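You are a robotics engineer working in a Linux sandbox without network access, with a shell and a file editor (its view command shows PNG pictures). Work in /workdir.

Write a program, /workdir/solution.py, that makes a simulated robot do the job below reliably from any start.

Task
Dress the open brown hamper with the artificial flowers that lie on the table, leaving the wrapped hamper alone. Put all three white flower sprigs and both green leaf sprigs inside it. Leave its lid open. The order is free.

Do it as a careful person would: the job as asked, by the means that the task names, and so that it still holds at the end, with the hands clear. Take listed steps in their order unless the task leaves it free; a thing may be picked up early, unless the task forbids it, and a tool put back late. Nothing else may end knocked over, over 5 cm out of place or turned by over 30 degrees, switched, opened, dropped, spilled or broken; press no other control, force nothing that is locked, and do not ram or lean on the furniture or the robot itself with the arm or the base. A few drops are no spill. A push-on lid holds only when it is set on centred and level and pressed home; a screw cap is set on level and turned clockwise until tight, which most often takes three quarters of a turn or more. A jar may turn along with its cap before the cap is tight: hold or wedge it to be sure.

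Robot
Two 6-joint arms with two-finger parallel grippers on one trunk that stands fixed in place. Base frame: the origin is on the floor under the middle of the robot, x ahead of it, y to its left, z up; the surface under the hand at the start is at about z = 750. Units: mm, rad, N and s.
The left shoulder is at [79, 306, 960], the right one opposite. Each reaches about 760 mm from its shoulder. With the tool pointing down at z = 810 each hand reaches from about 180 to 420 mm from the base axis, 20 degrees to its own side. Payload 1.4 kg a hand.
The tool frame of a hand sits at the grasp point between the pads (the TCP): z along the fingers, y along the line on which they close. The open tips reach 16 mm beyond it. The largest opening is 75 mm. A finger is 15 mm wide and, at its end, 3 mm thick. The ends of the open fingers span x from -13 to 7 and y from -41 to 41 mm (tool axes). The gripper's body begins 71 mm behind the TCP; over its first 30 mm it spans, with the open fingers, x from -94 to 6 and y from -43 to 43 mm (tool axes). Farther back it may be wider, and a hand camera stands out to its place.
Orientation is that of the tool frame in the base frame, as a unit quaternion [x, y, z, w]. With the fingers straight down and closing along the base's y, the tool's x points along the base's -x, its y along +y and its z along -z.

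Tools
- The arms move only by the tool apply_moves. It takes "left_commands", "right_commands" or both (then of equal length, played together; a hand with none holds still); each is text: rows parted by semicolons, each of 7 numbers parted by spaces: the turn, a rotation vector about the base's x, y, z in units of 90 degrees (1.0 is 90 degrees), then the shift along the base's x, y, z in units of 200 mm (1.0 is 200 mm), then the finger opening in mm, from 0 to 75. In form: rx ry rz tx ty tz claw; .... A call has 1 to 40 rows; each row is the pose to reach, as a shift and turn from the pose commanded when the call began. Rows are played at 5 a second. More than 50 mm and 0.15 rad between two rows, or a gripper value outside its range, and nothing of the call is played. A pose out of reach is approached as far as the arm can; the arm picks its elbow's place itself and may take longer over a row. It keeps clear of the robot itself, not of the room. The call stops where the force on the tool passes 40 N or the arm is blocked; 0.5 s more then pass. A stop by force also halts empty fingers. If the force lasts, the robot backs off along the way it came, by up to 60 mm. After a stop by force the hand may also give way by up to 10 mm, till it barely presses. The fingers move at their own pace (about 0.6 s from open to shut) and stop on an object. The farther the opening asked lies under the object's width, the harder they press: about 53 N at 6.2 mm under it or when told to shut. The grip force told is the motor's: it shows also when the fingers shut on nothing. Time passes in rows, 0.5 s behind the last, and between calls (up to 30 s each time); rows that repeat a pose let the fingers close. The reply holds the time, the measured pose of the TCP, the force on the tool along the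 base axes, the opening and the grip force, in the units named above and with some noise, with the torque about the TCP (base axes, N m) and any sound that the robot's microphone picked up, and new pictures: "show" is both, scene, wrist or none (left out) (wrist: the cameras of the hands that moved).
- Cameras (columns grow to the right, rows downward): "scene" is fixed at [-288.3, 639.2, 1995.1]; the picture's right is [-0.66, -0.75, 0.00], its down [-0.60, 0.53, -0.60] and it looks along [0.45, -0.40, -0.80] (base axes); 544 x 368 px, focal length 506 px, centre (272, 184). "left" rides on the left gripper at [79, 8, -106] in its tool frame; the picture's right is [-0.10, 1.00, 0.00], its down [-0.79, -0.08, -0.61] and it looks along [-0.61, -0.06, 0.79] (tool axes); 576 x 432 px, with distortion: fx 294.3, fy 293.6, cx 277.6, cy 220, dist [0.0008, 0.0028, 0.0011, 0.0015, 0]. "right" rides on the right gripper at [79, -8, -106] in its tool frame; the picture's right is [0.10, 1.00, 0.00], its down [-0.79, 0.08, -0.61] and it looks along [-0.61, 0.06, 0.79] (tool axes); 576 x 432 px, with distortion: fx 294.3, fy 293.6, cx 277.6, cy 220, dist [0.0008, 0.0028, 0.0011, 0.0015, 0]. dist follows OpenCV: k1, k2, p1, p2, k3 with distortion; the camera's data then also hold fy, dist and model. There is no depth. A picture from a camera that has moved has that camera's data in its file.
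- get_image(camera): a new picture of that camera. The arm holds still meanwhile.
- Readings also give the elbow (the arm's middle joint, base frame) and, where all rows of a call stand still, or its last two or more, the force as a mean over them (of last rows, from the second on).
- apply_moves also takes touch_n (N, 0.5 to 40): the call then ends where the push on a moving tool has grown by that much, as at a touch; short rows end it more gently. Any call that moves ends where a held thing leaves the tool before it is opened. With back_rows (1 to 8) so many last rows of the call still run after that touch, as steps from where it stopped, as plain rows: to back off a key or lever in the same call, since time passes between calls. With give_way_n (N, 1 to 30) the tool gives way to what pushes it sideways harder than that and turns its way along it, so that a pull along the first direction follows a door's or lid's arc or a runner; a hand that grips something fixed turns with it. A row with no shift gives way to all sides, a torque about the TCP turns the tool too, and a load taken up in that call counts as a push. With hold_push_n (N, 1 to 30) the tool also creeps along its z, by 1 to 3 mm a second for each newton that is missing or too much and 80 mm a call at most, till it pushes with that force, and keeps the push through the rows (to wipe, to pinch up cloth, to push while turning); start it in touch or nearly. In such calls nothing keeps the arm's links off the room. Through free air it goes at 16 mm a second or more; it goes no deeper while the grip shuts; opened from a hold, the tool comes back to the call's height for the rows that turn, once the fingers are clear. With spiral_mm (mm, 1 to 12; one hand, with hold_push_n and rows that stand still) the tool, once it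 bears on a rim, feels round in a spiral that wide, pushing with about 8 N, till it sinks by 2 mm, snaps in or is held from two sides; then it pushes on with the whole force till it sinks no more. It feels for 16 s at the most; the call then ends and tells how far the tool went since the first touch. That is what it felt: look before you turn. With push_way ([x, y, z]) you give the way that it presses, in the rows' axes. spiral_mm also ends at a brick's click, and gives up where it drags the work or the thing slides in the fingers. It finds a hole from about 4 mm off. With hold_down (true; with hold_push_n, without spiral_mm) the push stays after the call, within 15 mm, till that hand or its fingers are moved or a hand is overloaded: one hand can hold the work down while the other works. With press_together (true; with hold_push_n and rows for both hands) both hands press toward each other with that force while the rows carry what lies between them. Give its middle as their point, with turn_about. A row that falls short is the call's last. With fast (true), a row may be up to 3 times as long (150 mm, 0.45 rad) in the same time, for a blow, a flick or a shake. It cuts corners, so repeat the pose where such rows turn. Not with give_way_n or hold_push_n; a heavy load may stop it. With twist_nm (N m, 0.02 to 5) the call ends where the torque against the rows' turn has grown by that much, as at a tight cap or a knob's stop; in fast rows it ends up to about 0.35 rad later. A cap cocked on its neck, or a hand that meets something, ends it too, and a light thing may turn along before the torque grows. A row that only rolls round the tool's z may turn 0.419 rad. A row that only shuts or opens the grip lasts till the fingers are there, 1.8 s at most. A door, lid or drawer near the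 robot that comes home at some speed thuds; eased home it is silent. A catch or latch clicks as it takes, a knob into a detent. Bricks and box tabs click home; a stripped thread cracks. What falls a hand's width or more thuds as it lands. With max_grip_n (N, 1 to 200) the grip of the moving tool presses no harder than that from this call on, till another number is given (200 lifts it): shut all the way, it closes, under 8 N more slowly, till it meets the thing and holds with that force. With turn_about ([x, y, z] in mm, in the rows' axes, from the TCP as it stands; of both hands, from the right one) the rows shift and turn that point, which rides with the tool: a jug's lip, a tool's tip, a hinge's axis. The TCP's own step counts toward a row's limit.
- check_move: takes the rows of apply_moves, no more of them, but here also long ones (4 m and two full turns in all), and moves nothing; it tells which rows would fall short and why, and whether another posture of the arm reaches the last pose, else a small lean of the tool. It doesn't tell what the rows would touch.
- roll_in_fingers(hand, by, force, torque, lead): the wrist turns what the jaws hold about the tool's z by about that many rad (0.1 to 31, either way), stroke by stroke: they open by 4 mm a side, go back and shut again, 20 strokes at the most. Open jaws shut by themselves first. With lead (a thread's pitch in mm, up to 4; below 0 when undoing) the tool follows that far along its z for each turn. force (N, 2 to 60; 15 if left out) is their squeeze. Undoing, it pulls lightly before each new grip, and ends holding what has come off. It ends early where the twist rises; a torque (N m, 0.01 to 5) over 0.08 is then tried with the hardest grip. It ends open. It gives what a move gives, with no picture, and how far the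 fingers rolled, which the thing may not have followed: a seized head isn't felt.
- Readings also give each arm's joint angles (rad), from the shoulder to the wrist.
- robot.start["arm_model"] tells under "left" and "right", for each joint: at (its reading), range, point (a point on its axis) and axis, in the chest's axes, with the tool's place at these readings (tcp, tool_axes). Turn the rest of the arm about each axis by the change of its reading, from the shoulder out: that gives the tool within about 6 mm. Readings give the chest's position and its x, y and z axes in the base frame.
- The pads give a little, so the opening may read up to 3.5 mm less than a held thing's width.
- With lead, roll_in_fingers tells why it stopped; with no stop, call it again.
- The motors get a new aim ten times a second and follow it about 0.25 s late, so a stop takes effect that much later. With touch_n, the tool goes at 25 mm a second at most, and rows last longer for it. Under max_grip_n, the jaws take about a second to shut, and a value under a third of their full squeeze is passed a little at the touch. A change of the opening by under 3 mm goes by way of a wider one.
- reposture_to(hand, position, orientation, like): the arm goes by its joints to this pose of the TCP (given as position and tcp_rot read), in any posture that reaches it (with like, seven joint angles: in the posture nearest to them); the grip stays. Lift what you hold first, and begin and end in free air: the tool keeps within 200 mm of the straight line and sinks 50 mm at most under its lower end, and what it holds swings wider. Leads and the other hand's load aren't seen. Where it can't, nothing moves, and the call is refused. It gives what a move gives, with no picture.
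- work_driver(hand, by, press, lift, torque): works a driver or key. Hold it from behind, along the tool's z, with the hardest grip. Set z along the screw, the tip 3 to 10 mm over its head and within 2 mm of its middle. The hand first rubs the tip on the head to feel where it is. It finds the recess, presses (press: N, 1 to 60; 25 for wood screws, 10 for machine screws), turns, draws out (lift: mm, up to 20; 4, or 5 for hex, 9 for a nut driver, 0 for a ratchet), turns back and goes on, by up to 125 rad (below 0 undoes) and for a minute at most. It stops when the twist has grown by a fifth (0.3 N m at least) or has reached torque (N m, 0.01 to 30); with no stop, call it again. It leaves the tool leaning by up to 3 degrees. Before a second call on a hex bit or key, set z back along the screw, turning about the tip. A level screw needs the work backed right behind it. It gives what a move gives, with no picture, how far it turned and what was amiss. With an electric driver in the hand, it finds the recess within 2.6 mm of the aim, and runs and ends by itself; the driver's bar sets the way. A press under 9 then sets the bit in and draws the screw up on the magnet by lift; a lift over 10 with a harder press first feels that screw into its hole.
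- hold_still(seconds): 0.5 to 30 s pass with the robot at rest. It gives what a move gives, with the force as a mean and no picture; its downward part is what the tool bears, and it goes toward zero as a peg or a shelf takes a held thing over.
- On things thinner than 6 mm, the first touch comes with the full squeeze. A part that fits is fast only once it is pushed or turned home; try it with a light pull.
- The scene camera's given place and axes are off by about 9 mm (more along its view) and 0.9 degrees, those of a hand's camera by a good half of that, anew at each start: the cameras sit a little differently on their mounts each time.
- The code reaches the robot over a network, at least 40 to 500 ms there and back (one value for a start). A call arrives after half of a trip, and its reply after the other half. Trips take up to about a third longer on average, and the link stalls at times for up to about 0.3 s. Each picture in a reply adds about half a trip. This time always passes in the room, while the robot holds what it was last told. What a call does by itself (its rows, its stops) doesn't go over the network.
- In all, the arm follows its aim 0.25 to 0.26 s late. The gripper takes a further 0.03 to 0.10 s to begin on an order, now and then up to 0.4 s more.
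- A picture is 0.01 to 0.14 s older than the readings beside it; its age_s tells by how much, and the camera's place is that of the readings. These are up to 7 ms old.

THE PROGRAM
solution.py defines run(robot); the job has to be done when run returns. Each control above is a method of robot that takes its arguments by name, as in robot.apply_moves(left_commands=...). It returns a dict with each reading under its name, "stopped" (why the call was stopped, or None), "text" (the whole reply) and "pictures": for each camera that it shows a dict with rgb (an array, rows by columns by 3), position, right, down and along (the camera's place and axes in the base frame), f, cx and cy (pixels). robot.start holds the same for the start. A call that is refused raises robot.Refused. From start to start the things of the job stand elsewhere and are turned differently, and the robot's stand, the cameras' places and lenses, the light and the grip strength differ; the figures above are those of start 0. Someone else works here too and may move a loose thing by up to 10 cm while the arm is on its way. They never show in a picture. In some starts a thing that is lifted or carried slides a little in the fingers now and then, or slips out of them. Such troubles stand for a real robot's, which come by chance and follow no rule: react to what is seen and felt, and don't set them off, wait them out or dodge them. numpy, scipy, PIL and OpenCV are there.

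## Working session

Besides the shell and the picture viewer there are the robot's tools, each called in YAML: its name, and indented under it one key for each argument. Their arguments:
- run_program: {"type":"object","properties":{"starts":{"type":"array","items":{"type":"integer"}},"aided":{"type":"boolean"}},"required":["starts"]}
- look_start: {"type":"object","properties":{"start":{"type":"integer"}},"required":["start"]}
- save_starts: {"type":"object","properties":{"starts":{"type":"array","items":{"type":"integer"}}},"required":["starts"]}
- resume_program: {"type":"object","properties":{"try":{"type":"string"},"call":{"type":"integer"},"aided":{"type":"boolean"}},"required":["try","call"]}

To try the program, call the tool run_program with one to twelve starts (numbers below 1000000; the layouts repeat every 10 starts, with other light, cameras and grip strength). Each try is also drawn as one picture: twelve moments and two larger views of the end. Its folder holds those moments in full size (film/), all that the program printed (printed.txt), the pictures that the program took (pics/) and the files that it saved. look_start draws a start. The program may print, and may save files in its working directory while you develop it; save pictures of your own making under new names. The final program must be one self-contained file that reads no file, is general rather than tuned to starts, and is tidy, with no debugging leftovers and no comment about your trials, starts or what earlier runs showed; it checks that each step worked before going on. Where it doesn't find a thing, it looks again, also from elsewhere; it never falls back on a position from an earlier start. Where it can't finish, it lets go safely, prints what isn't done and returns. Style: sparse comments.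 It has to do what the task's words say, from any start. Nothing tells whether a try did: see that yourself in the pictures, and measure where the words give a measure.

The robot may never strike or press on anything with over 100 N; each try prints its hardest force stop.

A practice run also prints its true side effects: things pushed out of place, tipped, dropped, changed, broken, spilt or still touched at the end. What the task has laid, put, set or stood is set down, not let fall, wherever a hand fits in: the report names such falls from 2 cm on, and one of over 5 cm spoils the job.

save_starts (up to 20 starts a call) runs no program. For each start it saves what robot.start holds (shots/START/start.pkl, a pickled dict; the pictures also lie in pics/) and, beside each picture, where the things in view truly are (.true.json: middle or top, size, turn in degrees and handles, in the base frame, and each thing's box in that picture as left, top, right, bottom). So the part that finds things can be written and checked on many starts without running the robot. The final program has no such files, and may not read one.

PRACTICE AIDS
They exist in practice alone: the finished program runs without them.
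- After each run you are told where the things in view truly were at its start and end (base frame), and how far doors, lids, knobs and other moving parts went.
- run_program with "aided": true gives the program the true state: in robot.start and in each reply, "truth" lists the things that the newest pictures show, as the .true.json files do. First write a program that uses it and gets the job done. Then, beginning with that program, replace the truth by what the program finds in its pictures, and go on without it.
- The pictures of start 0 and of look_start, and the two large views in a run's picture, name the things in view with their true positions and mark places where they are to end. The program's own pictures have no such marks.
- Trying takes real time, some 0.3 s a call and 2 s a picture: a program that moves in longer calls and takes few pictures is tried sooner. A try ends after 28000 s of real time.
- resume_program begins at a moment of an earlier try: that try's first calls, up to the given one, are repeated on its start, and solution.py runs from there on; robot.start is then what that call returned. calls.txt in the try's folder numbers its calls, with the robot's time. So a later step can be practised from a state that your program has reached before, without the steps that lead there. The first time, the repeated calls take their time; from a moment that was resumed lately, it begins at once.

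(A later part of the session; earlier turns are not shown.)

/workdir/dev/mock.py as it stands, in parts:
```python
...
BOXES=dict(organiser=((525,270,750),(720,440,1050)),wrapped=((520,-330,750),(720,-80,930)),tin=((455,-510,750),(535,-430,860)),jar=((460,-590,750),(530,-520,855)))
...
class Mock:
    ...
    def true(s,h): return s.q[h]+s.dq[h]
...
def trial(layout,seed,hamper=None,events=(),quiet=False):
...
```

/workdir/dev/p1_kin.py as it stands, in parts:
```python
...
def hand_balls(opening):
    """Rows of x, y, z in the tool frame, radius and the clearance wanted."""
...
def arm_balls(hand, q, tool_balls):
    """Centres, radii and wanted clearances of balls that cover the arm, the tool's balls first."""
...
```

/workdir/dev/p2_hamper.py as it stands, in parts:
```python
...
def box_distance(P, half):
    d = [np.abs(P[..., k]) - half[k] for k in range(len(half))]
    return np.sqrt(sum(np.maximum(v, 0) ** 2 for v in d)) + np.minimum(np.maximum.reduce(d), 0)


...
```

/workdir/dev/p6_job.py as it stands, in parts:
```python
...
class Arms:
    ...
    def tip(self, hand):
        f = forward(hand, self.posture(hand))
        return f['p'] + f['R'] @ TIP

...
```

```bash
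cd /workdir/dev; cat p6_job.py; cat build.py devtail.py
```

```text
# ---------------------------------------------------------------- moving

PARKED = {'left': np.array([.95, -.2, 1.95, 1.3, 0, 0]), 'right': np.array([-.95, -.2, 1.95, 1.3, 0, 0])}
BRISK, GENTLE = 24., 12.


class Trouble(Exception):
    """A step did not work out; the job goes on from a new look."""


def spaced(hand, corners, step):
    """Postures along the straight joint path through the corners, at most a step apart, slower toward the ends."""
    dense = np.vstack([np.linspace(a, b, 30, endpoint=False) for a, b in zip(corners, corners[1:])] + [corners[-1]])
    f = forward(hand, dense)
    moved = [np.linalg.norm(np.diff(f[part], axis=0), axis=-1) for part in ('p', 'wrist')]
    turned = np.linalg.norm(np.diff(f['R'], axis=0), axis=(1, 2)) / np.sqrt(2)
    way = np.r_[0, np.cumsum(np.maximum.reduce(moved + [230 * turned]) + 1e-6)]
    count = int(way[-1] / step) + 2
    marks = np.cumsum(np.r_[.5, np.ones(count - 2), .5]) * way[-1] / (count - 1)
    return np.stack([np.interp(marks, way, joint) for joint in dense.T], 1)


class Arms:
    """Moves in true postures, which are the read ones plus the calibration's offsets."""

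    def __init__(self, robot, space):
        self.robot, self.space, self.reply = robot, space, robot.start
        self.aim = {hand: self.read(hand) for hand in HANDS}
        self.opening = dict.fromkeys(HANDS, 75)
        self.parked = set()

    def read(self, hand):
        return inverse(hand, *read_pose(self.reply, hand))

    def posture(self, hand):
        return self.read(hand) + self.space.calibration[hand]

    def tip(self, hand):
        f = forward(hand, self.posture(hand))
        return f['p'] + f['R'] @ TIP

    def holding(self, hand):
        return self.opening[hand] == 0 and self.reply[hand + '_grip_width'] > .7

    def send(self, hand, postures, opening, show='none'):
        start, poses = forward(hand, self.aim[hand]), forward(hand, postures)
        turns = Rot.from_matrix(poses['R'] @ start['R'].T).as_rotvec() / (np.pi / 2)
        rows = np.c_[turns, (poses['p'] - start['p']) / 200, np.full(len(postures), opening)]
        text = '; '.join(' '.join(f'{v:.5f}' for v in row) for row in rows)
        self.reply = self.robot.apply_moves(**{hand + '_commands': text}, show=show)
        self.aim[hand] = self.read(hand) if self.reply['stopped'] else postures[-1]
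        self.opening[hand] = opening
        self.parked.discard(hand)
        return not self.reply['stopped']

    def follow(self, hand, postures, opening, step=BRISK, trust=.4, show='none'):
        """Go through the postures. The soft arm trails its aim; trust is the share of that lag made up for."""
        self.aim[hand] = self.aim[hand] + trust * (self.read(hand) - self.aim[hand])
        path = spaced(hand, np.vstack([self.aim[hand], postures - self.space.calibration[hand]]), step)
        if show != 'none':
            path = np.vstack([path, path[-1]])
        parts = np.array_split(path, len(path) // 28 + 1)
        return all(self.send(hand, part, opening, show if part is parts[-1] else 'none') for part in parts)

    def grip(self, hand, opening, rows=4, show='none'):
        self.send(hand, np.tile(self.aim[hand], (rows, 1)), opening, show=show)

    def lag(self, hand):
        return forward(hand, self.read(hand))['p'] - forward(hand, self.aim[hand])['p']

    def travel(self, hand, goal, opening, load=None, show='none'):
        """Go to a posture by a clear path, with the other arm out of the way."""
        if goal is not PARKED[hand]:
            self.park(other_hand(hand))
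        start = self.posture(hand)
        path = plan_path(self.space, hand, start, goal, opening, load)
        if path is None:
            raise Trouble(f'no clear path for the {hand} arm')
        arrived = self.follow(hand, path, opening, show=show)
        if load is not None and not self.holding(hand):
            return
        if not arrived or np.linalg.norm(self.lag(hand)) > 30:
            self.space.caution *= 1.5
            self.retreat(hand, np.vstack([start, path]), opening)
            raise Trouble(f'the {hand} arm met something')

    def retreat(self, hand, path, opening):
        """Go back to the beginning of a path from somewhere on it."""
        path = spaced(hand, path, GENTLE)
        here = np.argmin(np.linalg.norm(path - self.posture(hand), axis=1))
        self.follow(hand, path[here::-1], opening, GENTLE)

    def park(self, hand):
        if hand not in self.parked:
            self.travel(hand, PARKED[hand], RELEASE_OPENING)
            self.parked.add(hand)


# ---------------------------------------------------------------- the job

TABLE_SPOTS = np.array([[x, y, TABLE] for x in range(200, 740, 55) for y in range(-660, 661, 55)], float)


def finger_offset(view, opening):
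    """How far along the tool's y the camera shows the middle between the fingers."""
    y, z = np.meshgrid(np.arange(-45, 45.1, .5), np.arange(-6, 9, 2.))
    uv, _ = view.project(view.mount, np.dstack([np.full(y.shape, 4.), y, z]))
    shade = np.log(view.lookup(view.image, uv).max(-1) + 1).mean(0)
    band = np.arange(int(opening) - 10, int(opening) + 24)
    middles = np.arange(90 - 16, 90 + 17)
    odd = np.abs(shade[middles[:, None] + band] - shade[middles[:, None] - band]).sum(1)
    return (middles[np.argmin(odd)] - 90) / 2


class Job:
    def __init__(self, robot):
        views = [View(robot.start, name) for name in ('scene',) + HANDS]
        self.views = {view.name: view for view in views}
        self.calibration = Calibration(views)
        self.space = Space(self.calibration)
        self.arms = Arms(robot, self.space)
        self.sprigs, self.laid, self.used, self.surveyed = [], [], [], set()
        self.unseen = np.ones(len(TABLE_SPOTS), bool)
        self.likely = .3 + ramp(TABLE_SPOTS[:, 0], 600, 450) * ramp(np.abs(TABLE_SPOTS[:, 1]), 650, 450)
        for hand in HANDS:
            self.space.mark_free(self.arms.tip(hand) + 45 * heading(np.arange(8) * np.pi / 4))
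        self.calibration.restart_at(self.calibration.locate(views)[0])
        self.fit_hamper(views)
        for hand in HANDS:
            self.note_sprigs(self.views[hand])

    def new_views(self):
        views = [View(self.arms.reply, name) for name in self.arms.reply['pictures']]
        self.views.update({view.name: view for view in views})
        return views

    def fit_hamper(self, views):
        share = self.calibration.follow(views)
        self.space.mark_free(from_hamper(self.space.hamper, HULL))
        say('hamper', self.space.hamper * [1, 1, 57.3], 'share %.2f' % share, [np.degrees(self.calibration[h]) for h in HANDS])
        return share

    def note_sprigs(self, view):
        """Bring the list of the sprigs on the table up to date with a picture."""
        camera = self.calibration.camera(view)

        def shown(points):
            return visibility(view, camera, self.space.hamper, points, view.hidden) > .25

        found = [sprig for sprig in find_sprigs(TopView(view, camera, TABLE))
                 if not in_hamper(self.space.hamper, sprig.at(np.median(sprig.grips)))]
        self.unseen &= ~shown(TABLE_SPOTS)
        earlier, self.sprigs = self.sprigs, list(found)
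        for old in earlier:
            if any(old.distance(new.points()).min() < 18 and abs(np.sin(new.angle - old.angle)) < .2 for new in found):
                continue
            if shown(old.at(np.linspace(old.tail, old.neck, 8))).mean() < .6:
                self.sprigs.append(old)
            else:
                self.suspect(old.origin)
        for new in found:
            self.space.mark_free(new.points())
            self.likely[new.distance(TABLE_SPOTS) < 90] = 6
        say('found', found)
        return found

    def suspect(self, point):
        """A sprig may have come to lie anywhere near this point."""
        near = np.linalg.norm((TABLE_SPOTS - point)[:, :2], axis=1) < 170
        self.unseen[near], self.likely[near] = True, 6

    def look(self, points, worth, hands=HANDS):
        """Show the points to whichever hand's camera sees them best; None if none does."""
        plans = {hand: plan_look(self.space, self.views[hand], self.arms.posture(hand), points, worth, self.used)
                 for hand in hands}
        hand = min(plans, key=lambda hand: plans[hand][2])
        posture, gain, cost = plans[hand]
        say('look', hand, 'gain %.2f cost %.1f' % (gain, cost))
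        if gain < .02 or cost > 60:
            return None
        self.arms.travel(hand, posture, LOOK_OPENING, show='both')
        self.fit_hamper(self.new_views())
        self.used.append(self.calibration.camera(self.views[hand])[0])
        return self.note_sprigs(self.views[hand])

    def survey_hamper(self, hand):
        """A look at the whole hamper also tells where this arm truly is."""
        if hand not in self.surveyed:
            outline = from_hamper(self.space.hamper, HULL[HULL[:, 2] > 100])
            self.look(outline, np.ones(len(outline)), [hand])
            self.surveyed.add(hand)

    def uppermost(self):
        """The sprigs whose stems lie freest of the others, the one nearest to the arm at work first."""
        def gap(sprig):
            stem = sprig.at(np.linspace(sprig.tail, sprig.neck, 20))
            return min([other.distance(stem).min() for other in self.sprigs if other is not sprig] + [8])

        def way(sprig):
            return min(np.linalg.norm(self.arms.tip(hand) - sprig.origin) + 500 * (hand in self.arms.parked)
                       for hand in HANDS)

        return sorted((sprig for sprig in self.sprigs if gap(sprig) > max(map(gap, self.sprigs)) - 1), key=way)

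    def look_at(self, target):
        points, worth = [], []
        for sprig in self.sprigs:
            margin = 20 if sprig.whole else 60
            line = sprig.at(np.linspace(sprig.tail - margin, sprig.head + margin, 9))
            points += [line + side * heading(sprig.angle + np.pi / 2) for side in (-25, 0, 25)]
            worth += [1 if sprig is target else .15 * (target.distance(line).min() < 100)] * 27
        self.survey_hamper(HANDS[int(target.origin[1] < self.space.hamper[1])])
        return self.look(np.vstack(points), np.array(worth))

    def find_next(self):
        """Look until a sprig that can be taken is in full view; None if the table shows no more."""
        self.used = []
        doubts, sweeps = 0, 0
        for _ in range(16):
            if self.sprigs:
                target = self.uppermost()[0]
                found = self.look_at(target)
                if found is None:
                    self.sprigs.remove(target)
            else:
                worth = self.unseen * self.likely
                found = self.look(TABLE_SPOTS, worth) if worth.sum() > 0 else None
                if found is None:
                    sweeps += 1
                    if sweeps == 2:
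                        return None
                    self.unseen[:] = True
            shown = [sprig for sprig in self.uppermost() if sprig in (found or [])]
            doubts += len(shown) > 0
            for sprig in sorted(shown, key=lambda sprig: not sprig.whole):
                if sprig.whole or doubts > 3:
                    return sprig if sprig.whole else replace(sprig, head=max(sprig.head, sprig.neck + 45))
        return None

    def pick(self, hand, sprig, x):
        """Take the sprig by its stem; returns how it is held."""
        arms = self.arms
        opening = np.clip(2 * sprig.room - 14, 16, GRASP_OPENING)

        def plan():
            option = pick_options(self.space, hand, sprig, x[None])
            if option['crowding'][0] > CROWDED + .1:
                raise Trouble('no room for the hand at the sprig')
            return option['Q'][0], option['hold'][0], option['tip'][0]

        def seen_again(tolerance):
            view, = self.new_views()
            self.calibration.refine([view])
            again = match_sprig(sprig, TopView(view, self.calibration.camera(view), TABLE), spot, tolerance)
            say('again', again and (again.origin - sprig.origin, round(np.degrees(again.angle - sprig.angle))))
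            if again is None:
                self.note_sprigs(view)
                self.suspect(spot)
                raise Trouble('the sprig is not where it was')
            return again

        Q, hold, spot = plan()
        arms.travel(hand, Q[-1], 50, show='wrist')
        sprig = seen_again(25)
        Q, hold, spot = plan()
        try:
            arms.follow(hand, Q[:0:-1], opening, GENTLE, show='wrist')
            sprig = seen_again(12)
            side = forward(hand, Q[0])['R'][:, 1] * [1, 1, 0]
            offset = finger_offset(self.views[hand], opening)
            sprig = replace(sprig, origin=sprig.origin - offset * side)
            Q, hold, spot = plan()
            R = forward(hand, Q[0])['R']
            say('low', arms.tip(hand) - spot, 'offset', offset)
            for depth in (14, 24):
                down = tip_posture(hand, spot + np.outer([14, -depth], UP), R)
                arms.follow(hand, down[int(depth > 14):], opening, 9, trust=float(depth == 14))
                say('pressed', arms.tip(hand) - spot, arms.lag(hand), arms.reply[hand + '_ft_force'])
                if arms.reply['stopped'] or arms.lag(hand)[2] > 6:
                    break
            if arms.tip(hand)[2] > TABLE + 16:
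                raise Trouble('the fingers did not get down to the table')
            self.calibration.touch(hand, arms.read(hand))
            eased = tip_posture(hand, arms.tip(hand) - arms.lag(hand) * [1, 1, 0] - 6 * UP, R)
            arms.send(hand, np.tile(eased - self.calibration[hand], (4, 1)), 0)
            say('grip', arms.reply[hand + '_grip_width'], arms.tip(hand) - spot)
            if not arms.holding(hand):
                raise Trouble('the fingers missed the stem')
        except Trouble:
            arms.grip(hand, opening, 2)
            arms.follow(hand, Q[2:], opening, GENTLE, trust=0)
            raise
        arms.follow(hand, Q[1:], 0, GENTLE, trust=0)
        if not arms.holding(hand):
            arms.follow(hand, Q[2:], opening, GENTLE)
        self.check_held(hand)
        return Q, hold

    def carry(self, hand, goal, hold, show='none'):
        self.arms.travel(hand, goal, 0, load_balls(*hold), show)
        self.check_held(hand)

    def check_held(self, hand):
        if not self.arms.holding(hand):
            self.suspect(self.arms.tip(hand))
            raise Trouble('the sprig slipped out of the fingers')

    def hover(self, hand, hold, avoid):
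        """Bring the sprig over the hamper, and plan its last way down from a look at the hamper from there."""
        x, settled = None, False

        def options(X):
            return place_options(self.space, hand, np.tile(hold, (len(X), 1)), X, avoid)

        def cost(X):
            return options(X)['cost'] + (0 if x is None else 2 * np.abs(X - x)[:, 2:4].sum(1))

        for _ in range(5):
            x, _ = search(cost, PLACE_LO, PLACE_HI, first=4000, seeds=None if x is None else x[None])
            option = {name: value[0] for name, value in options(x[None]).items()}
            say('place', x * [1, 1, 57, 1, 57, 57, 57], 'cost %.1f crowding %.2f' % (option['cost'], option['crowding']))
            if option['crowding'] > CROWDED + .1:
                raise Trouble('no room for the hand in the hamper')
            if settled and np.abs(option['Q'][-1] - self.arms.posture(hand)).max() < .15:
                return option
            pose = self.space.hamper.copy()
            self.carry(hand, option['Q'][-1], hold, 'both')
            share = self.fit_hamper(self.new_views())
            settled = share > .35 and (np.abs(self.space.hamper - pose) < [25, 25, .12]).all()
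        raise Trouble('the hamper could not be made out')

    def place(self, hand, hold):
        """Lay the held sprig on the hamper's floor, or on the sprigs that lie there."""
        arms, avoid = self.arms, list(self.laid)
        for highest in (22, 22, 40):
            option = self.hover(hand, hold, avoid)
            Q = option['Q']
            for part in (Q[:1:-1], Q[1::-1]):
                free = arms.follow(hand, part, 0, GENTLE) and np.linalg.norm(arms.lag(hand)) < 18
                say('down', arms.tip(hand) - option['tip'], arms.lag(hand), arms.reply[hand + '_ft_force'])
                if not free:
                    break
            if arms.holding(hand) and np.linalg.norm(arms.tip(hand) - option['tip']) < highest + 6:
                break
            arms.retreat(hand, Q[::-1], 0)
            self.check_held(hand)
            avoid += [to_hamper(self.space.hamper, option['tip'][None])[:, :2]] * 3
        else:
            raise Trouble('the hand does not get down into the hamper')
        arms.grip(hand, RELEASE_OPENING, 3)
        arms.follow(hand, Q[1:], RELEASE_OPENING, 16, trust=0, show='wrist')
        self.new_views()
        points = option['tip'] + np.linspace(*hold[:2], 9)[:, None] * heading(option['yaw'])
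        if not self.shows_laid(hand, points):
            self.look(points, np.ones(len(points)), [hand])
            if not self.shows_laid(hand, points):
                self.suspect(option['tip'])
                raise Trouble('the sprig is not to be seen in the hamper')
        self.laid.append(to_hamper(self.space.hamper, points)[:, :2])

    def shows_laid(self, hand, points):
        view, way = self.views[hand], points[-1] - points[0]
        floor = TopView(view, self.calibration.camera(view), TABLE + FLOOR)
        green = floor.strip(floor.green, points.mean(0), np.arctan2(way[1], way[0]), reach=90, width=40)
        say('laid', (green.sum(0) > 1).sum())
        return (green.sum(0) > 1).sum() > 40

    def put_back(self, hand, Q, hold):
        self.carry(hand, Q[-1], hold)
        self.arms.follow(hand, Q[-2::-1], 0, GENTLE)
        self.arms.grip(hand, RELEASE_OPENING, 3)
        self.arms.follow(hand, Q[1:], RELEASE_OPENING, GENTLE)

    def transfer(self, sprig):
        plans = {hand: plan_transfer(self.space, hand, sprig) for hand in HANDS}
        hand = min(plans, key=lambda hand: plans[hand][1])
        x, cost, *crowding = plans[hand]
        say('transfer', hand, sprig, x[:5] * [100, 1, 57, 57, 57], 'cost %.1f' % cost, np.array(crowding) * 100)
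        if max(crowding) > CROWDED:
            raise Trouble('no hand has room to move the sprig')
        self.survey_hamper(hand)
        Q, hold = self.pick(hand, sprig, x[:len(PICK_LO)])
        self.sprigs = [other for other in self.sprigs if other.distance(sprig.origin) > 5]
        try:
            self.place(hand, hold)
        except Trouble:
            self.suspect(sprig.origin)
            if self.arms.holding(hand):
                self.put_back(hand, Q, hold)
            raise

    def work(self):
        for _ in range(SPRIG_COUNT + 10):
            if len(self.laid) == SPRIG_COUNT:
                break
            try:
                sprig = self.find_next()
                if sprig is None:
                    break
                self.transfer(sprig)
            except Trouble as trouble:
                print(f'{trouble}; looking again')
        for hand in HANDS:
            self.arms.park(hand)
        print(f'{len(self.laid)} of {SPRIG_COUNT} sprigs are in the hamper')


def run(robot):
    Job(robot).work()
import sys,re,glob,os
os.chdir(os.path.dirname(os.path.abspath(__file__)))
parts=[open(f).read().strip('\n') for f in sorted(glob.glob('p[0-9]_*.py'))]
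src='\n\n\n'.join(parts)+'\n'
if 'final' in sys.argv:
    src=''.join(l for l in src.splitlines(True) if not l.lstrip().startswith('say('))
else:
    src+=open('devtail.py').read()
compile(src,'s','exec')
open('../solution.py','w').write(src)
print(len(src.splitlines()),'lines')


import pickle, time, traceback
np.set_printoptions(precision=1, suppress=True, linewidth=250)
Sprig.__repr__ = lambda s: f"<{s.at((s.tail+s.head)/2)[:2].round()} a{np.degrees(s.angle)%360:.0f} L{s.head-s.tail:.0f} st{s.neck-s.tail:.0f} r{s.room}{' W' if s.whole else ''}>"
REC = None
def say(*a):
    print(f"[{len(REC.log)-1} t{REC.t:.0f}]", *a, file=open('say.txt', 'a'))
class Rec:
    def __init__(s, robot):
        s.r = robot; s.log = [('start', {}, robot.start)]; s.start = robot.start; s.Refused = robot.Refused; s.t = 0
    def __getattr__(s, n):
        f = getattr(s.r, n)
        def g(**k):
            out = f(**k); s.log.append((n, k, out)); s.t = out.get('time', s.t)
            if out.get('stopped'): say('STOP', out['stopped'][:200]); print(len(s.log)-1, out['stopped'][:130])
            if 'sound' in out.get('text', '').lower() and 'thud' in out['text']: say('SOUND thud')
            return out
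        return g
_run = run
def run(robot):
    global REC
    REC = Rec(robot)
    try:
        _run(REC)
    finally:
        pickle.dump(REC.log, open('log.pkl', 'wb'))
```

```bash
cd /workdir/dev; cat mock.py lib.py sheet.py; ls ../runs
```

```text
"""A crude stand-in for the robot, to try the program's logic on other layouts."""
import pickle,sys,time,copy,traceback,glob,io,contextlib
exec('\n\n'.join(open(f).read() for f in sorted(glob.glob('/workdir/dev/p[0-9]_*.py'))))
np.set_printoptions(precision=1,suppress=True,linewidth=250)
Sprig.__repr__ = lambda s: f"<{s.at((s.tail+s.head)/2)[:2].round()} a{np.degrees(s.angle)%360:.0f} L{s.head-s.tail:.0f} st{s.neck-s.tail:.0f} r{s.room}{' W' if s.whole else ''}>"
from sheet import sheet
HP={0:(304,102,-169),1:(398,138,-153),2:(400,134,-177),3:(453,121,93),4:(422,-1,-27),5:(467,49,-145),6:(453,45,-166),7:(445,81,-122),8:(391,136,-161),9:(423,13,-154)}
SH={0:(0,0),1:(50,0),2:(50,0),3:(50,50),4:(100,-50),5:(150,0),6:(150,0),7:(100,-50),8:(50,0),9:(100,-50)}
TS=(((378,400),48,182,127,1),((400,352),-90,159,120,1),((340,-252),-3,180,135,1),((356,-150),-90,167,128,0),((419,-289),4,212,160,0))
BOXES=dict(organiser=((525,270,750),(720,440,1050)),wrapped=((520,-330,750),(720,-80,930)),tin=((455,-510,750),(535,-430,860)),jar=((460,-590,750),(530,-520,855)))
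class Refused(Exception): pass
class Mock:
    Refused=Refused
    def __init__(s,layout,seed,hamper=None,events=()):
        s.rng=np.random.default_rng(seed); s.tmpl=pickle.load(open(f'/workdir/shots/{layout}/start.pkl','rb'))
        s.sh=np.r_[SH[layout%10],0]; h=hamper or HP[layout%10]; s.hamper=np.array([h[0],h[1],np.radians(h[2])],float)
        s.sprigs=[]
        for c,y,L,st,w in TS:
            a=np.radians(y-90); s.sprigs.append(dict(tail=np.r_[c,TABLE+3]+s.sh-heading(a)*L/2,way=heading(a),L=L,st=st,white=w,state='table'))
        s.dq={h:np.radians(s.rng.normal(size=6)*[.5,.5,.5,1.2,1.2,1.2]) for h in HANDS}
        s.cmd={h:read_pose(s.tmpl,h) for h in HANDS}; s.q={h:inverse(h,*s.cmd[h]) for h in HANDS}
        s.open={h:75. for h in HANDS}; s.held={h:None for h in HANDS}; s.t=0; s.n=0; s.pics=[]; s.worst={}; s.events=list(events); s.falls=[]
        s.V={n:View(s.tmpl,n) for n in('scene',)+HANDS}; s.serr=s.rng.normal(size=6)*([.008]*3+[5]*3)
        s.slack=np.radians([.25,.45,.5,.5,.6,.6]); s.start=s.reply(('scene',)+HANDS,None)
    def true(s,h): return s.q[h]+s.dq[h]
    def render(s,name):
        v=s.V[name]; cam=nudged(v.given,s.serr) if name=='scene' else v.hand_camera(s.true(name))
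        im=np.full((v.size[1],v.size[0],3),110,np.uint8)
        def poly(P,col):
            P=np.asarray(P,float); d=(P-cam[0])@cam[1][:,2]; f,b=P[d>25],P[d<=25]
            if not len(f): return
            if len(b):
                t=((d[d>25]-25)[:,None]/(d[d>25][:,None]-d[d<=25][None]))[...,None]; f=np.vstack([f,(f[:,None]+t*(b[None]-f[:,None])).reshape(-1,3)])
            l=(f-cam[0])@cam[1]; uv=l[:,:2]/l[:,2:]*v.focal+v.centre
            cv2.fillConvexPoly(im,cv2.convexHull((uv*4).astype(np.int32)),col,cv2.LINE_AA,2)
        def box(lo,hi): return np.array([[x,y,z] for x in(lo[0],hi[0]) for y in(lo[1],hi[1]) for z in(lo[2],hi[2])])+s.sh
        def ball(c,r,col):
            l=(c-cam[0])@cam[1]
            if l[2]>40: cv2.circle(im,tuple(((l[:2]/l[2]*v.focal+v.centre)*4).astype(int).tolist()),int(4*r*v.focal[0]/l[2]),col,-1,cv2.LINE_AA,2)
        def sprig(p):
            side=unit(np.cross(p['way'],UP)); up=np.cross(side,p['way'])
            def rod(a,b,r): poly([e+r*(np.cos(k)*side+np.sin(k)*up) for e in(a,b) for k in np.arange(6)*1.047],(62,92,48))
            n=p['tail']+p['way']*p['st']; rod(p['tail'],n,2.3)
            for y in((-11,11) if p['white'] else (0,)):
                c=p['tail']+p['way']*(p['L']-11)+side*y+up*5; rod(n,c,.7); ball(c,11,(62,100,40))
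                if p['white']: ball(c+up*3,7,(200,205,210))
        poly(box((190,-900,750),(950,640,750)),(195,195,195))
        for p in s.sprigs:
            if p['state']=='table': sprig(p)
        poly(box(*BOXES['wrapped']),(160,135,118)); poly(box(*BOXES['tin']),(200,110,150)); poly(box(*BOXES['organiser']),(185,185,190))
        for part in (BODY_HULL,LID_HULL): poly(from_hamper(s.hamper,part),(140,88,50))
        for p in s.sprigs:
            if p['state']=='in':
                e=to_hamper(s.hamper,cam[0]); m=to_hamper(s.hamper,p['tail']+p['way']*p['L']/2); c=m+(e-m)*(RIM-m[2])/(e[2]-m[2])
                if e[2]<RIM or (abs(c[0])<85 and abs(c[1])<130): sprig(p)
            elif p['state']!='table': sprig(p)
        for h in HANDS:
            if h==name:
                f=forward(h,s.true(h)); w=s.open[h]/2
                fi=np.array([[6,w,16],[-4,w,16],[6,w+3,16],[6,w,-71],[6,w+23,-60],[6,w+23,-71],[-94,w,-62]])
                for part in(fi,fi*[1,-1,1],np.array([[x,y,z] for x in(6,-94) for y in(-50,50) for z in(-66,-85)])): poly(f['p']+part@f['R'].T,(55,55,56))
            else:
                for c,r,_ in zip(*arm_balls(h,s.true(h),hand_balls(s.open[h]))): ball(c,r,(60,60,60))
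        im=(cv2.GaussianBlur(im,(0,0),.6)+s.rng.normal(size=im.shape)*2).clip(0,255).astype(np.uint8)
        g=v.given if name=='scene' else v.hand_camera(s.q[name])
        pic=dict(s.tmpl['pictures'][name]); pic.update(rgb=im,position=g[0],right=g[1][:,0],down=g[1][:,1],along=g[1][:,2]); s.pics.append((f'{s.n}{name[0]}',im))
        return pic
    def reply(s,cams,stopped):
        r=dict(time=s.t,stopped=stopped,text='',pictures={c:s.render(c) for c in cams})
        for h in HANDS:
            f=forward(h,s.q[h]); r.update({h+'_position':f['p'],h+'_tcp_rot':Rot.from_matrix(f['R']).as_quat(),h+'_grip_width':s.open[h],h+'_ft_force':np.zeros(3),h+'_grasp_force':0})
        return r
    def drop(s,h):
        p=s.held[h][0]; s.held[h]=None; m=p['tail']+p['way']*p['L']/2; l=to_hamper(s.hamper,m)
        inside=abs(l[0])<85 and abs(l[1])<130; z=TABLE+3+FLOOR*inside; s.falls.append(round(m[2]-z))
        p['way']=unit(p['way']*[1,1,0]); m[2]=z; p['tail']=m-p['way']*p['L']/2; p['state']='in' if inside else 'table'
    def apply_moves(s,left_commands=None,right_commands=None,show='none',touch_n=None,**k):
        s.n+=1; stopped=None
        rows={h:np.array([[float(v) for v in r.split()] for r in t.split(';')]) for h,t in zip(HANDS,(left_commands,right_commands)) if t}
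        for h,R in rows.items():
            Z=np.vstack([np.zeros(7),R]); assert len(R)<=40 and (R[:,6]>=0).all() and (R[:,6]<=75).all()
            r=Rot.from_rotvec(Z[:,:3]*np.pi/2)
            if np.linalg.norm(np.diff(Z[:,3:6],axis=0),axis=1).max()*200>50 or (r[1:]*r[:-1].inv()).magnitude().max()>.15: raise Refused('row too long')
        c0=dict(s.cmd)
        for i in range(len(next(iter(rows.values())))):
            for h,R in rows.items():
                row=R[i]; old=s.cmd[h]; s.cmd[h]=c0[h][0]+row[3:6]*200,Rot.from_rotvec(row[:3]*np.pi/2).as_matrix()@c0[h][1]
                s.t+=max(.2,np.linalg.norm(s.cmd[h][0]-old[0])/25 if touch_n else 0)/len(rows)
                aim=inverse(h,*s.cmd[h]); s.worst['joint']=min(s.worst.get('joint',9),round(float(min((aim-Q_LO).min(),(Q_HI-aim).min(),aim[2]-FORE_BEND))*100))
                s.q[h]=np.clip(np.clip(s.q[h],aim-s.slack,aim+s.slack),Q_LO,Q_HI)
                f=forward(h,s.true(h)); tip=f['p']+f['R']@TIP; l=to_hamper(s.hamper,tip); floor=TABLE+FLOOR*(abs(l[0])<85 and abs(l[1])<130)
                if tip[2]<floor:
                    s.q[h]=inverse(h,f['p']+UP*(floor-tip[2]),f['R'])-s.dq[h]; f=forward(h,s.true(h)); tip=f['p']+f['R']@TIP
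                if s.held[h]:
                    p,t,w=s.held[h]; p['tail']=f['p']+f['R']@t; p['way']=f['R']@w
                    if row[6]>4: s.drop(h)
                if not s.held[h]:
                    new=np.clip(row[6],s.open[h]-25,s.open[h]+25)
                    if new<3<s.open[h]:
                        for p in s.sprigs:
                            a=dot(tip-p['tail'],p['way']); d=(p['tail']+p['way']*a-tip)@f['R']
                            if 0<a<p['st'] and abs(d[1])<s.wide/2-1 and -12<d[2]<1:
                                p['tail']=p['tail']-f['R'][:,1]*d[1]; p['state']='held'; s.held[h]=(p,(p['tail']-f['p'])@f['R'],p['way']@f['R']); new=2.7; break
                    if new>=s.open[h]: s.wide=new
                    elif row[6]>3: s.wide=row[6]
                    s.open[h]=new
                C,r,_=arm_balls(h,s.true(h),hand_balls(s.open[h]))
                if s.held[h]:
                    p=s.held[h][0]; C=np.vstack([C,p['tail']+p['way']*np.linspace(0,p['L']-12,12)[:,None]]); r=np.r_[r,[2]*11,12]
                def note(k,d):
                    if d<s.worst.get(k,(999,))[0]: s.worst[k]=(round(float(d)),s.n)
                note('hamper',(hamper_distance(s.hamper,C)-r).min())
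                for k,(lo,hi) in BOXES.items():
                    lo,hi=np.array(lo)+s.sh,np.array(hi)+s.sh; note(k,(box_distance(C-(lo+hi)/2,(hi-lo)/2)-r).min())
                C2,r2,_=arm_balls(other_hand(h),s.true(other_hand(h)),hand_balls(s.open[other_hand(h)])); note('arms',(np.linalg.norm(C[:,None]-C2,axis=-1)-r[:,None]-r2).min())
                for e in list(s.events):
                    res=e(s,h,tip)
                    if res: s.events.remove(e)
                    if isinstance(res,str): stopped=res
            if stopped: break
        s.t+=.9
        if stopped: say('STOP',stopped)
        return s.reply(dict(none=(),wrist=tuple(rows),scene=('scene',),both=('scene',)+tuple(rows))[show],stopped)
def move_sprig(k,d,turn=0):
    def e(s,h,tip):
        p=s.sprigs[k]
        if p['state']=='table' and np.linalg.norm(tip-p['tail']-p['way']*p['L']/2)<d[2]:
            m=p['tail']+p['way']*p['L']/2+np.r_[d[:2],0]; p['way']=Rot.from_rotvec(UP*turn).apply(p['way']); p['tail']=m-p['way']*p['L']/2; say('EVENT moved sprig',k); return True
    return e
def move_hamper(d,k=0):
    def e(s,h,tip):
        if s.held[h] and sum(p['state']=='in' for p in s.sprigs)==k and tip[2]>TABLE+70:
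            for p in s.sprigs:
                if p['state']=='in': p['tail']=p['tail']+np.r_[d[:2],0]
            s.hamper=s.hamper+d; say('EVENT moved hamper'); return True
    return e
def slip(k,z):
    def e(s,h,tip):
        if s.held[h] and sum(p['state']=='in' for p in s.sprigs)==k and tip[2]>TABLE+z:
            s.drop(h); s.open[h]=0; return 'held thing left'
    return e
M=None
def say(*a): print(f"[{M.n} t{M.t:.0f}]",*a)
def trial(layout,seed,hamper=None,events=(),quiet=False):
    global M,RNG
    RNG=np.random.default_rng(seed)
    M=Mock(layout,seed,hamper,events); t=time.time(); out=io.StringIO()
    with contextlib.redirect_stdout(out if quiet else sys.stdout):
        try: run(M)
        except Exception: traceback.print_exc()
    extra=[l for l in out.getvalue().splitlines() if not l.startswith('[')]
    print('RESULT',layout,seed,hamper,[p['state'] for p in M.sprigs].count('in'),'t%.0f calls %d pics %d cpu %.0f'%(M.t,M.n,len(M.pics),time.time()-t),M.worst,'falls',M.falls,extra,flush=True)
    return M
if __name__=='__main__':
    for a in sys.argv[1:]: trial(int(a),int(a),quiet=len(sys.argv)>2)
    sheet([p for _,p in M.pics[:36]],'/workdir/viz/a.png',cols=6,scale=.5,labels=[l for l,_ in M.pics])
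import pickle,json,time,sys
import glob
exec('\n\n'.join(open(f).read() for f in sorted(glob.glob('/workdir/dev/p[0-9]_*.py'))))
from sheet import sheet
say=print
np.set_printoptions(precision=1,suppress=True,linewidth=200)
HP={0:(304,102,-169),1:(398,138,-153),2:(400,134,-177),3:(453,121,93),4:(422,-1,-27),5:(467,49,-145),6:(453,45,-166),7:(445,81,-122),8:(391,136,-161),9:(423,13,-154)}
SH={0:(0,0),1:(50,0),2:(50,0),3:(50,50),4:(100,-50),5:(150,0),6:(150,0),7:(100,-50),8:(50,0),9:(100,-50)}
TS=(((378,400),48,182),((400,352),-90,159),((340,-252),-3,180),((356,-150),-90,167),((419,-289),4,212))
def load(s): return pickle.load(open(f'/workdir/shots/{s}/start.pkl','rb'))
def herr(p,s):
    h=HP[s%10];return np.array([p[0]-h[0],p[1]-h[1],(np.degrees(p[2])-h[2]+180)%360-180])
def serr(sp,s):
    m=sp.at((sp.tail+sp.head)/2)[:2];i=int(np.argmin([np.linalg.norm(m-np.add(t[0],SH[s%10])) for t in TS]));c,y,L=TS[i]
    return f"#{i} d{m-np.add(c,SH[s%10])} a{(np.degrees(sp.angle)-y+90+180)%360-180:.0f} L{sp.head-sp.tail:.0f}/{L} stem{sp.neck-sp.tail:.0f} g{sp.grips[0]-sp.tail:.0f}..{sp.grips[-1]-sp.tail:.0f} r{sp.room} {'WHOLE' if sp.whole else ''}"
def draw(v,cam,pose=None,sprigs=(),hid=False):
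    im=v.image.clip(0,255).astype(np.uint8).copy()
    if hid: im[cv2.Canny(v.hidden.astype(np.uint8)*255,1,2)>0]=(255,0,0)
    if pose is not None:
        for _,uv,_ in hamper_outlines(v,cam,pose): cv2.polylines(im,[uv.astype(np.int32)],True,(0,255,255),1)
    for s in sprigs:
        off=heading(s.angle+np.pi/2)*7
        for t,c in((s.tail,(255,0,0)),(s.neck,(255,160,0)),(s.head,(0,0,255) if s.whole else (255,0,255))):
            a,b=v.project(cam,np.array([s.at(t)-off,s.at(t)+off])+UP*4)[0].astype(int);cv2.line(im,tuple(a),tuple(b),c,2)
        for u in v.project(cam,s.at(s.grips)+UP*4+off)[0].astype(int): cv2.circle(im,tuple(u),1,(0,200,255),-1)
    return im
import pickle, sys, numpy as np, cv2
def sheet(ims, path, cols=4, scale=1.0, labels=None):
    out=[]
    for i,im in enumerate(ims):
        im=cv2.resize(np.ascontiguousarray(im),(int(576*scale),int(432*scale)),interpolation=cv2.INTER_AREA)
        if labels is not None: cv2.putText(im,str(labels[i]),(4,16),0,.55,(255,0,0),2)
        out.append(im)
    while len(out)%cols: out.append(out[0]*0)
    cv2.imwrite(path,np.vstack([np.hstack(out[i:i+cols]) for i in range(0,len(out),cols)])[:,:,::-1])
if __name__=='__main__':
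    log=pickle.load(open(sys.argv[1],'rb'))
    ims=[];lab=[]
    for i,(n,k,r) in enumerate(log):
        for c,p in (r.get('pictures') or {}).items():
            if i: ims.append(p['rgb']);lab.append(f'{i}{c[0]}')
    a,b=int(sys.argv[2]),int(sys.argv[3])
    print(len(ims))
    sheet(ims[a:b],'/workdir/viz/a.png',cols=4,scale=float(sys.argv[4]) if len(sys.argv)>4 else .8,labels=lab[a:b])
002_start0
003_start5
004_start0
005_start1
005_start2
005_start3
005_start4
```

```bash
cd /workdir/dev; export OMP_NUM_THREADS=1 OPENBLAS_NUM_THREADS=1; python3 mock.py 1 2>&1 | cut -c1-220 | grep -v "^\[.*match" | head -90
```

```text
[0 t0] hamper [399.1 136.6 207.4] share 1.00 [array([-0. ,  0.1,  0.1, -0.7,  1.5, -0.2]), array([0., 0., 0., 0., 0., 0.])]
[0 t0] found [<[432. 392.] a318 L204 st111 r22>]
[0 t0] found [<[ 473. -272.] a96 L192 st132 r22 W>, <[ 394. -252.] a267 L188 st143 r22 W>, <[ 400. -149.] a181 L194 st134 r22>]
[0 t0] look right gain 0.83 cost -16.2
[3 t14] hamper [397.3 137.5 207.4] share 0.99 [array([-0. ,  0.1,  0.1, -0.7,  1.6, -0.1]), array([-0.1,  0.3,  0.1,  0.5, -0.1,  0.5])]
[3 t14] found []
[3 t14] look right gain 0.91 cost -17.9
[4 t20] hamper [396.9 138.1 207.5] share 0.99 [array([-0. ,  0.1,  0.1, -0.7,  1.6, -0.1]), array([-0.2,  0.3,  0.1,  0.4,  0.1,  0.4])]
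[4 t20] found [<[ 469. -290.] a275 L222 st158 r22 W>, <[ 390. -252.] a266 L188 st143 r22 W>, <[ 426. -150.] a181 L135 st132 r22>]
[4 t20] transfer right <[ 390. -252.] a266 L188 st143 r22 W> [74.5  1.1  0.7 -2.6  2.1] cost 1.3 [-0.   2.8]
[5 t24] again (array([ 0.2, -0. ,  0. ]), 1)
[6 t27] again (array([ 0.6, -0. ,  0. ]), 0)
[6 t27] low [ 0.6 -0.4 28.2] offset -0.5
[7 t29] pressed [ 0.8 -0.6  0.2] [ 0.6 -0.5 14.2] [0. 0. 0.]
[8 t31] grip 2.7 [ 0.8 -0.5 -0. ]
[9 t33] place [-7.1  1.9  3.6  0.1  0.1 12.5  4.1] cost 1.1 crowding 0.01
[11 t42] hamper [396.8 138.5 207.5] share 0.99 [array([-0. ,  0.1,  0.1, -0.8,  1.6, -0.1]), array([-0.2,  0.4,  0.1,  0.4,  0.2,  0.3])]
[11 t42] place [-7.2  3.1  3.6  0.1  0.1 12.5  4.1] cost 1.1 crowding 0.00
[12 t45] down [ 0.5  0.5 65.4] [0.5 0.3 5.4] [0. 0. 0.]
[13 t47] down [0.8 0.9 3.2] [0.8 0.8 3.2] [0. 0. 0.]
[15 t52] laid 174
[15 t52] look left gain 0.85 cost -16.5
[18 t71] hamper [396.2 139.6 207.3] share 0.97 [array([-0. ,  0.1,  0.1, -1.3,  1.7, -0. ]), array([-0.1,  0.4,  0.1,  0.3,  0.2,  0.5])]
[18 t71] found []
[18 t71] look left gain 0.99 cost -19.4
[19 t75] hamper [396.8 139.1 207.1] share 0.98 [array([ 0.2,  0.2,  0.2, -1.2,  1.3,  0.3]), array([-0.1,  0.3,  0.1,  0.3,  0.1,  0.5])]
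[19 t75] found [<[427. 401.] a317 L191 st127 r22 W>, <[448. 354.] a179 L167 st126 r22>]
[19 t75] transfer left <[427. 401.] a317 L191 st127 r22 W> [28.9  0.5 -5.6  2.   0.5] cost 4.1 [17.  7.]
[20 t80] again (array([ 3.5, -2.1,  0. ]), 2)
[21 t83] again (array([0.3, 0.4, 0. ]), 0)
[21 t83] low [ 4.8  3.7 31.9] offset 0.5
[22 t85] pressed [0.3 0.9 0.8] [ 0.2  0.9 14.8] [0. 0. 0.]
[23 t87] grip 2.7 [ 0.4  0.4 -0.4]
[24 t89] place [ -1.8  10.7 -28.7   0.5  -1.    1.1   6.5] cost 0.2 crowding 0.06
[26 t98] hamper [396.8 139.3 207.1] share 0.99 [array([ 0.2,  0.4,  0.2, -1.4,  1.2,  0.4]), array([-0.1,  0.4,  0.1,  0.3,  0.1,  0.5])]
[26 t98] place [ -1.8  15.4 -28.2   0.5  -0.3   2.4   1.8] cost 0.0 crowding 0.05
[27 t102] down [ 1.4 -2.5 64.4] [ 1.2 -2.4  4.4] [0. 0. 0.]
[28 t104] down [ 1.6 -1.9  2.4] [ 1.5 -1.9  2.4] [0. 0. 0.]
[30 t109] laid 181
[30 t109] look left gain 0.99 cost -19.5
[31 t112] hamper [397.  139.3 207.1] share 0.99 [array([ 0.2,  0.4,  0.2, -1.4,  1.2,  0.4]), array([-0.1,  0.4,  0.1,  0.3,  0.1,  0.5])]
[31 t112] found [<[446. 354.] a179 L166 st125 r22 W>]
[31 t112] transfer left <[446. 354.] a179 L166 st125 r22 W> [ 82.3   1.8  11.4 -15.1   1.7] cost 6.3 [44.5  1.1]
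[33 t120] again (array([-0. , -1.2,  0. ]), 1)
[34 t122] again (array([ 2. , -0.1,  0. ]), 0)
[34 t122] low [ 0.3  2.6 31.8] offset 0.0
[35 t124] pressed [ 0.3  1.9 -1.5] [ 0.2  1.8 12.5] [0. 0. 0.]
[36 t126] grip 2.7 [ 0.4  1.9 -1.4]
[37 t129] place [-31.5  19.5   1.4   0.5  -0.3  10.    0.5] cost 0.2 crowding 0.03
[39 t139] hamper [397.1 139.1 207.1] share 0.98 [array([ 0.3,  0.4,  0.2, -1.4,  1.2,  0.4]), array([-0.1,  0.4,  0.1,  0.3,  0.1,  0.5])]
[39 t139] place [-32.6  19.5   1.4   0.5   0.1  10.7   0.1] cost 0.1 crowding 0.03
[40 t142] down [ 1.7 -1.1 62.6] [ 1.6 -1.1  2.7] [0. 0. 0.]
[41 t145] down [ 1.7 -1.2  1.3] [ 1.7 -1.2  1.3] [0. 0. 0.]
[43 t150] laid 137
[43 t150] look right gain 0.97 cost -18.9
[46 t164] hamper [397.  139.1 207.2] share 1.00 [array([ 0.3,  0.4,  0.2, -1.4,  1.2,  0.4]), array([-0.1,  0.4,  0.1,  0.3,  0.1,  0.5])]
[46 t164] found [<[ 470. -291.] a274 L223 st164 r22 W>, <[ 405. -148.] a180 L174 st131 r22 W>]
[46 t164] transfer right <[ 405. -148.] a180 L174 st131 r22 W> [82.2  1.3 12.   3.  11.2] cost 2.0 [-0.   5.1]
[47 t169] again (array([2. , 0.1, 0. ]), 0)
[48 t172] again (array([ 2., -0.,  0.]), 0)
[48 t172] low [-4.8  0.6 27.7] offset -0.5
[49 t174] pressed [ 3.3  3.3 -1.4] [ 3.1  3.2 12.7] [0. 0. 0.]
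[50 t175] grip 2.7 [ 3.3  3.3 -1.4]
[51 t178] place [-35.9 -21.8 -14.2   1.6   1.5 -26.6   3.6] cost 1.6 crowding 0.07
[53 t188] hamper [397.1 139.5 207.2] share 0.97 [array([ 0.3,  0.4,  0.2, -1.4,  1.2,  0.4]), array([-0.1,  0.4,  0. ,  0.3,  0.1,  0.5])]
[53 t188] place [-36.  -21.8 -14.2   1.6   1.5 -26.6   3.6] cost 1.6 crowding 0.07
[54 t191] down [ 3.3  0.5 66.5] [3.  0.3 6.4] [0. 0. 0.]
[55 t193] down [2.8 0.8 3.9] [2.6 0.7 3.8] [0. 0. 0.]
[57 t198] laid 149
[57 t198] look right gain 1.00 cost -19.5
[59 t207] hamper [397.  139.5 207.3] share 1.00 [array([ 0.3,  0.4,  0.2, -1.4,  1.2,  0.4]), array([-0.1,  0.4,  0. ,  0.3,  0.1,  0.5])]
[59 t207] found [<[ 470. -287.] a275 L219 st163 r22 W>]
[59 t207] transfer right <[ 470. -287.] a275 L219 st163 r22 W> [ 74.4   1.2   3.4 -10.8   0. ] cost 4.6 [-0.   3.2]
[60 t213] again (array([0.3, 0. , 0. ]), 0)
[61 t215] again (array([-0.1, -0. ,  0. ]), 0)
[61 t215] low [ 3.7  0.2 32.5] offset 0.0
[62 t218] pressed [ 0.6  0.  -0.4] [ 0.5  0.  13.6] [0. 0. 0.]
[63 t219] grip 2.7 [ 0.6  0.  -0.4]
[64 t222] place [-8.1  1.2 15.   0.9  1.1 15.1  6. ] cost 2.1 crowding 0.14
[66 t231] hamper [396.8 139.4 207.4] share 1.00 [array([ 0.3,  0.4,  0.2, -1.4,  1.2,  0.4]), array([-0.1,  0.4,  0. ,  0.3,  0.1,  0.5])]
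[66 t231] place [-4.1  1.2 15.   0.9 -0.6 12.9  4.9] cost 1.9 crowding 0.14
[67 t233] hamper [396.9 139.4 207.3] share 0.99 [array([ 0.3,  0.4,  0.2, -1.4,  1.2,  0.4]), array([-0.1,  0.4,  0. ,  0.3,  0.1,  0.5])]
[67 t233] place [-4.1  1.2 15.   0.9 -0.6 12.9  4.4] cost 1.9 crowding 0.14
[68 t236] down [ 1.7  0.2 64.6] [1.5 0.2 4.6] [0. 0. 0.]
[69 t238] down [1.9 0.5 2.6] [1.8 0.5 2.6] [0. 0. 0.]
[71 t243] laid 166
5 of 5 sprigs are in the hamper
RESULT 1 1 None 5 t255 calls 73 pics 44 cpu 28 {'joint': 9, 'hamper': (8, 38), 'organiser': (-18, 38), 'wrapped': (51, 62), 'tin': (44, 64), 'jar': (122, 62), 'arms': (211, 66)} falls [3, 4, 2, 7, 4] []
```

View /workdir/start0/pics/000_scene.png

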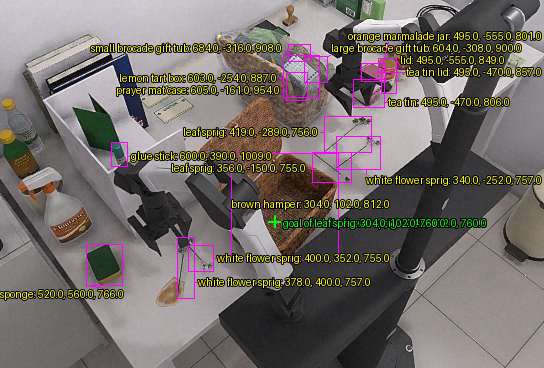

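```bash
cd /workdir/dev; export OMP_NUM_THREADS=1 OPENBLAS_NUM_THREADS=1; cat > t2.py <<'EOF'
import mock
from mock import *
import mock as m
def ev(s,h,tip):
    if s.n==38:
        C,r,_=arm_balls(h,s.true(h),hand_balls(s.open[h]))
        nb=len(r)
        if s.held[h]:
            p=s.held[h][0]; C=np.vstack([C,p['tail']+p['way']*np.linspace(0,p['L']-12,12)[:,None]]); r=np.r_[r,[2]*11,12]
        lo,hi=BOXES['organiser']; lo,hi=np.array(lo)+s.sh,np.array(hi)+s.sh
        d=box_distance(C-(lo+hi)/2,(hi-lo)/2)-r
        i=np.argmin(d); print('X',tip.round(),np.degrees(s.true(h)).round(),i,nb,C[i].round(),d[i].round(),file=sys.stderr)
trial(1,1,events=[ev],quiet=True)
EOF
python3 t2.py
```

```text
RESULT 1 1 None 5 t255 calls 73 pics 44 cpu 27 {'joint': 9, 'hamper': (8, 38), 'organiser': (-18, 38), 'wrapped': (51, 62), 'tin': (44, 64), 'jar': (122, 62), 'arms': (211, 66)} falls [3, 4, 2, 7, 4] ['5 of 5 sprigs are in the hamper']X [451. 354. 836.] [ 15.  31.  95.  43. -17.  12.] 26 38 [ 495.  414. 1026.] 41.0
X [463. 358. 856.] [ 15.  29.  94.  43. -17.  12.] 38 38 [543. 358. 866.] 30.0
X [477. 365. 876.] [ 15.  27.  93.  42. -17.  12.] 38 38 [555. 365. 891.] 18.0
X [488. 372. 896.] [ 15.  25.  92.  41. -16.  12.] 38 38 [565. 372. 917.] 8.0
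X [499. 379. 918.] [ 15.  23.  90.  41. -15.  12.] 38 38 [574. 379. 944.] -1.0
X [508. 385. 940.] [ 15.  21.  89.  40. -14.  12.] 38 38 [581. 385. 971.] -8.0
X [515. 392. 963.] [ 16.  19.  88.  39. -14.  13.] 38 38 [587. 390. 998.] -14.0
X [522. 397. 986.] [ 16.  17.  87.  38. -13.  13.] 38 38 [ 591.  396. 1026.] -18.0
X [ 527.  403. 1010.] [ 16.  15.  86.  37. -12.  13.] 39 38 [ 582.  401. 1047.] -5.0
X [ 530.  408. 1034.] [ 16.  13.  85.  37. -12.  14.] 41 38 [ 561.  406. 1059.] 14.0
X [ 532.  413. 1058.] [ 16.  11.  84.  36. -11.  14.] 42 38 [ 552.  411. 1076.] 33.0
X [ 533.  417. 1083.] [ 16.   9.  83.  35. -10.  14.] 43 38 [ 542.  416. 1093.] 52.0
X [ 533.  421. 1107.] [ 17.   8.  82.  34. -10.  14.] 45 38 [ 522.  421. 1099.] 71.0
X [ 531.  424. 1132.] [17.  6. 81. 34. -9. 15.] 49 38 [ 485.  430. 1084.] 85.0
X [ 528.  427. 1156.] [17.  4. 80. 33. -8. 15.] 49 38 [ 484.  434. 1106.] 95.0
X [ 524.  429. 1181.] [17.  2. 79. 32. -8. 15.] 49 38 [ 483.  437. 1128.] 109.0
X [ 519.  431. 1205.] [17.  1. 78. 32. -7. 16.] 49 38 [ 480.  440. 1150.] 126.0
X [ 512.  433. 1228.] [17. -1. 77. 31. -6. 16.] 49 38 [ 477.  442. 1172.] 145.0
X [ 505.  434. 1252.] [18. -3. 76. 30. -6. 16.] 49 38 [ 472.  445. 1194.] 165.0
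X [ 496.  435. 1275.] [18. -4. 75. 30. -5. 16.] 49 38 [ 466.  446. 1216.] 187.0
X [ 491.  433. 1276.] [17. -5. 75. 31. -4. 17.] 49 38 [ 461.  444. 1217.] 191.0
X [ 488.  422. 1260.] [15. -5. 75. 34. -3. 17.] 49 38 [ 454.  433. 1203.] 183.0
```

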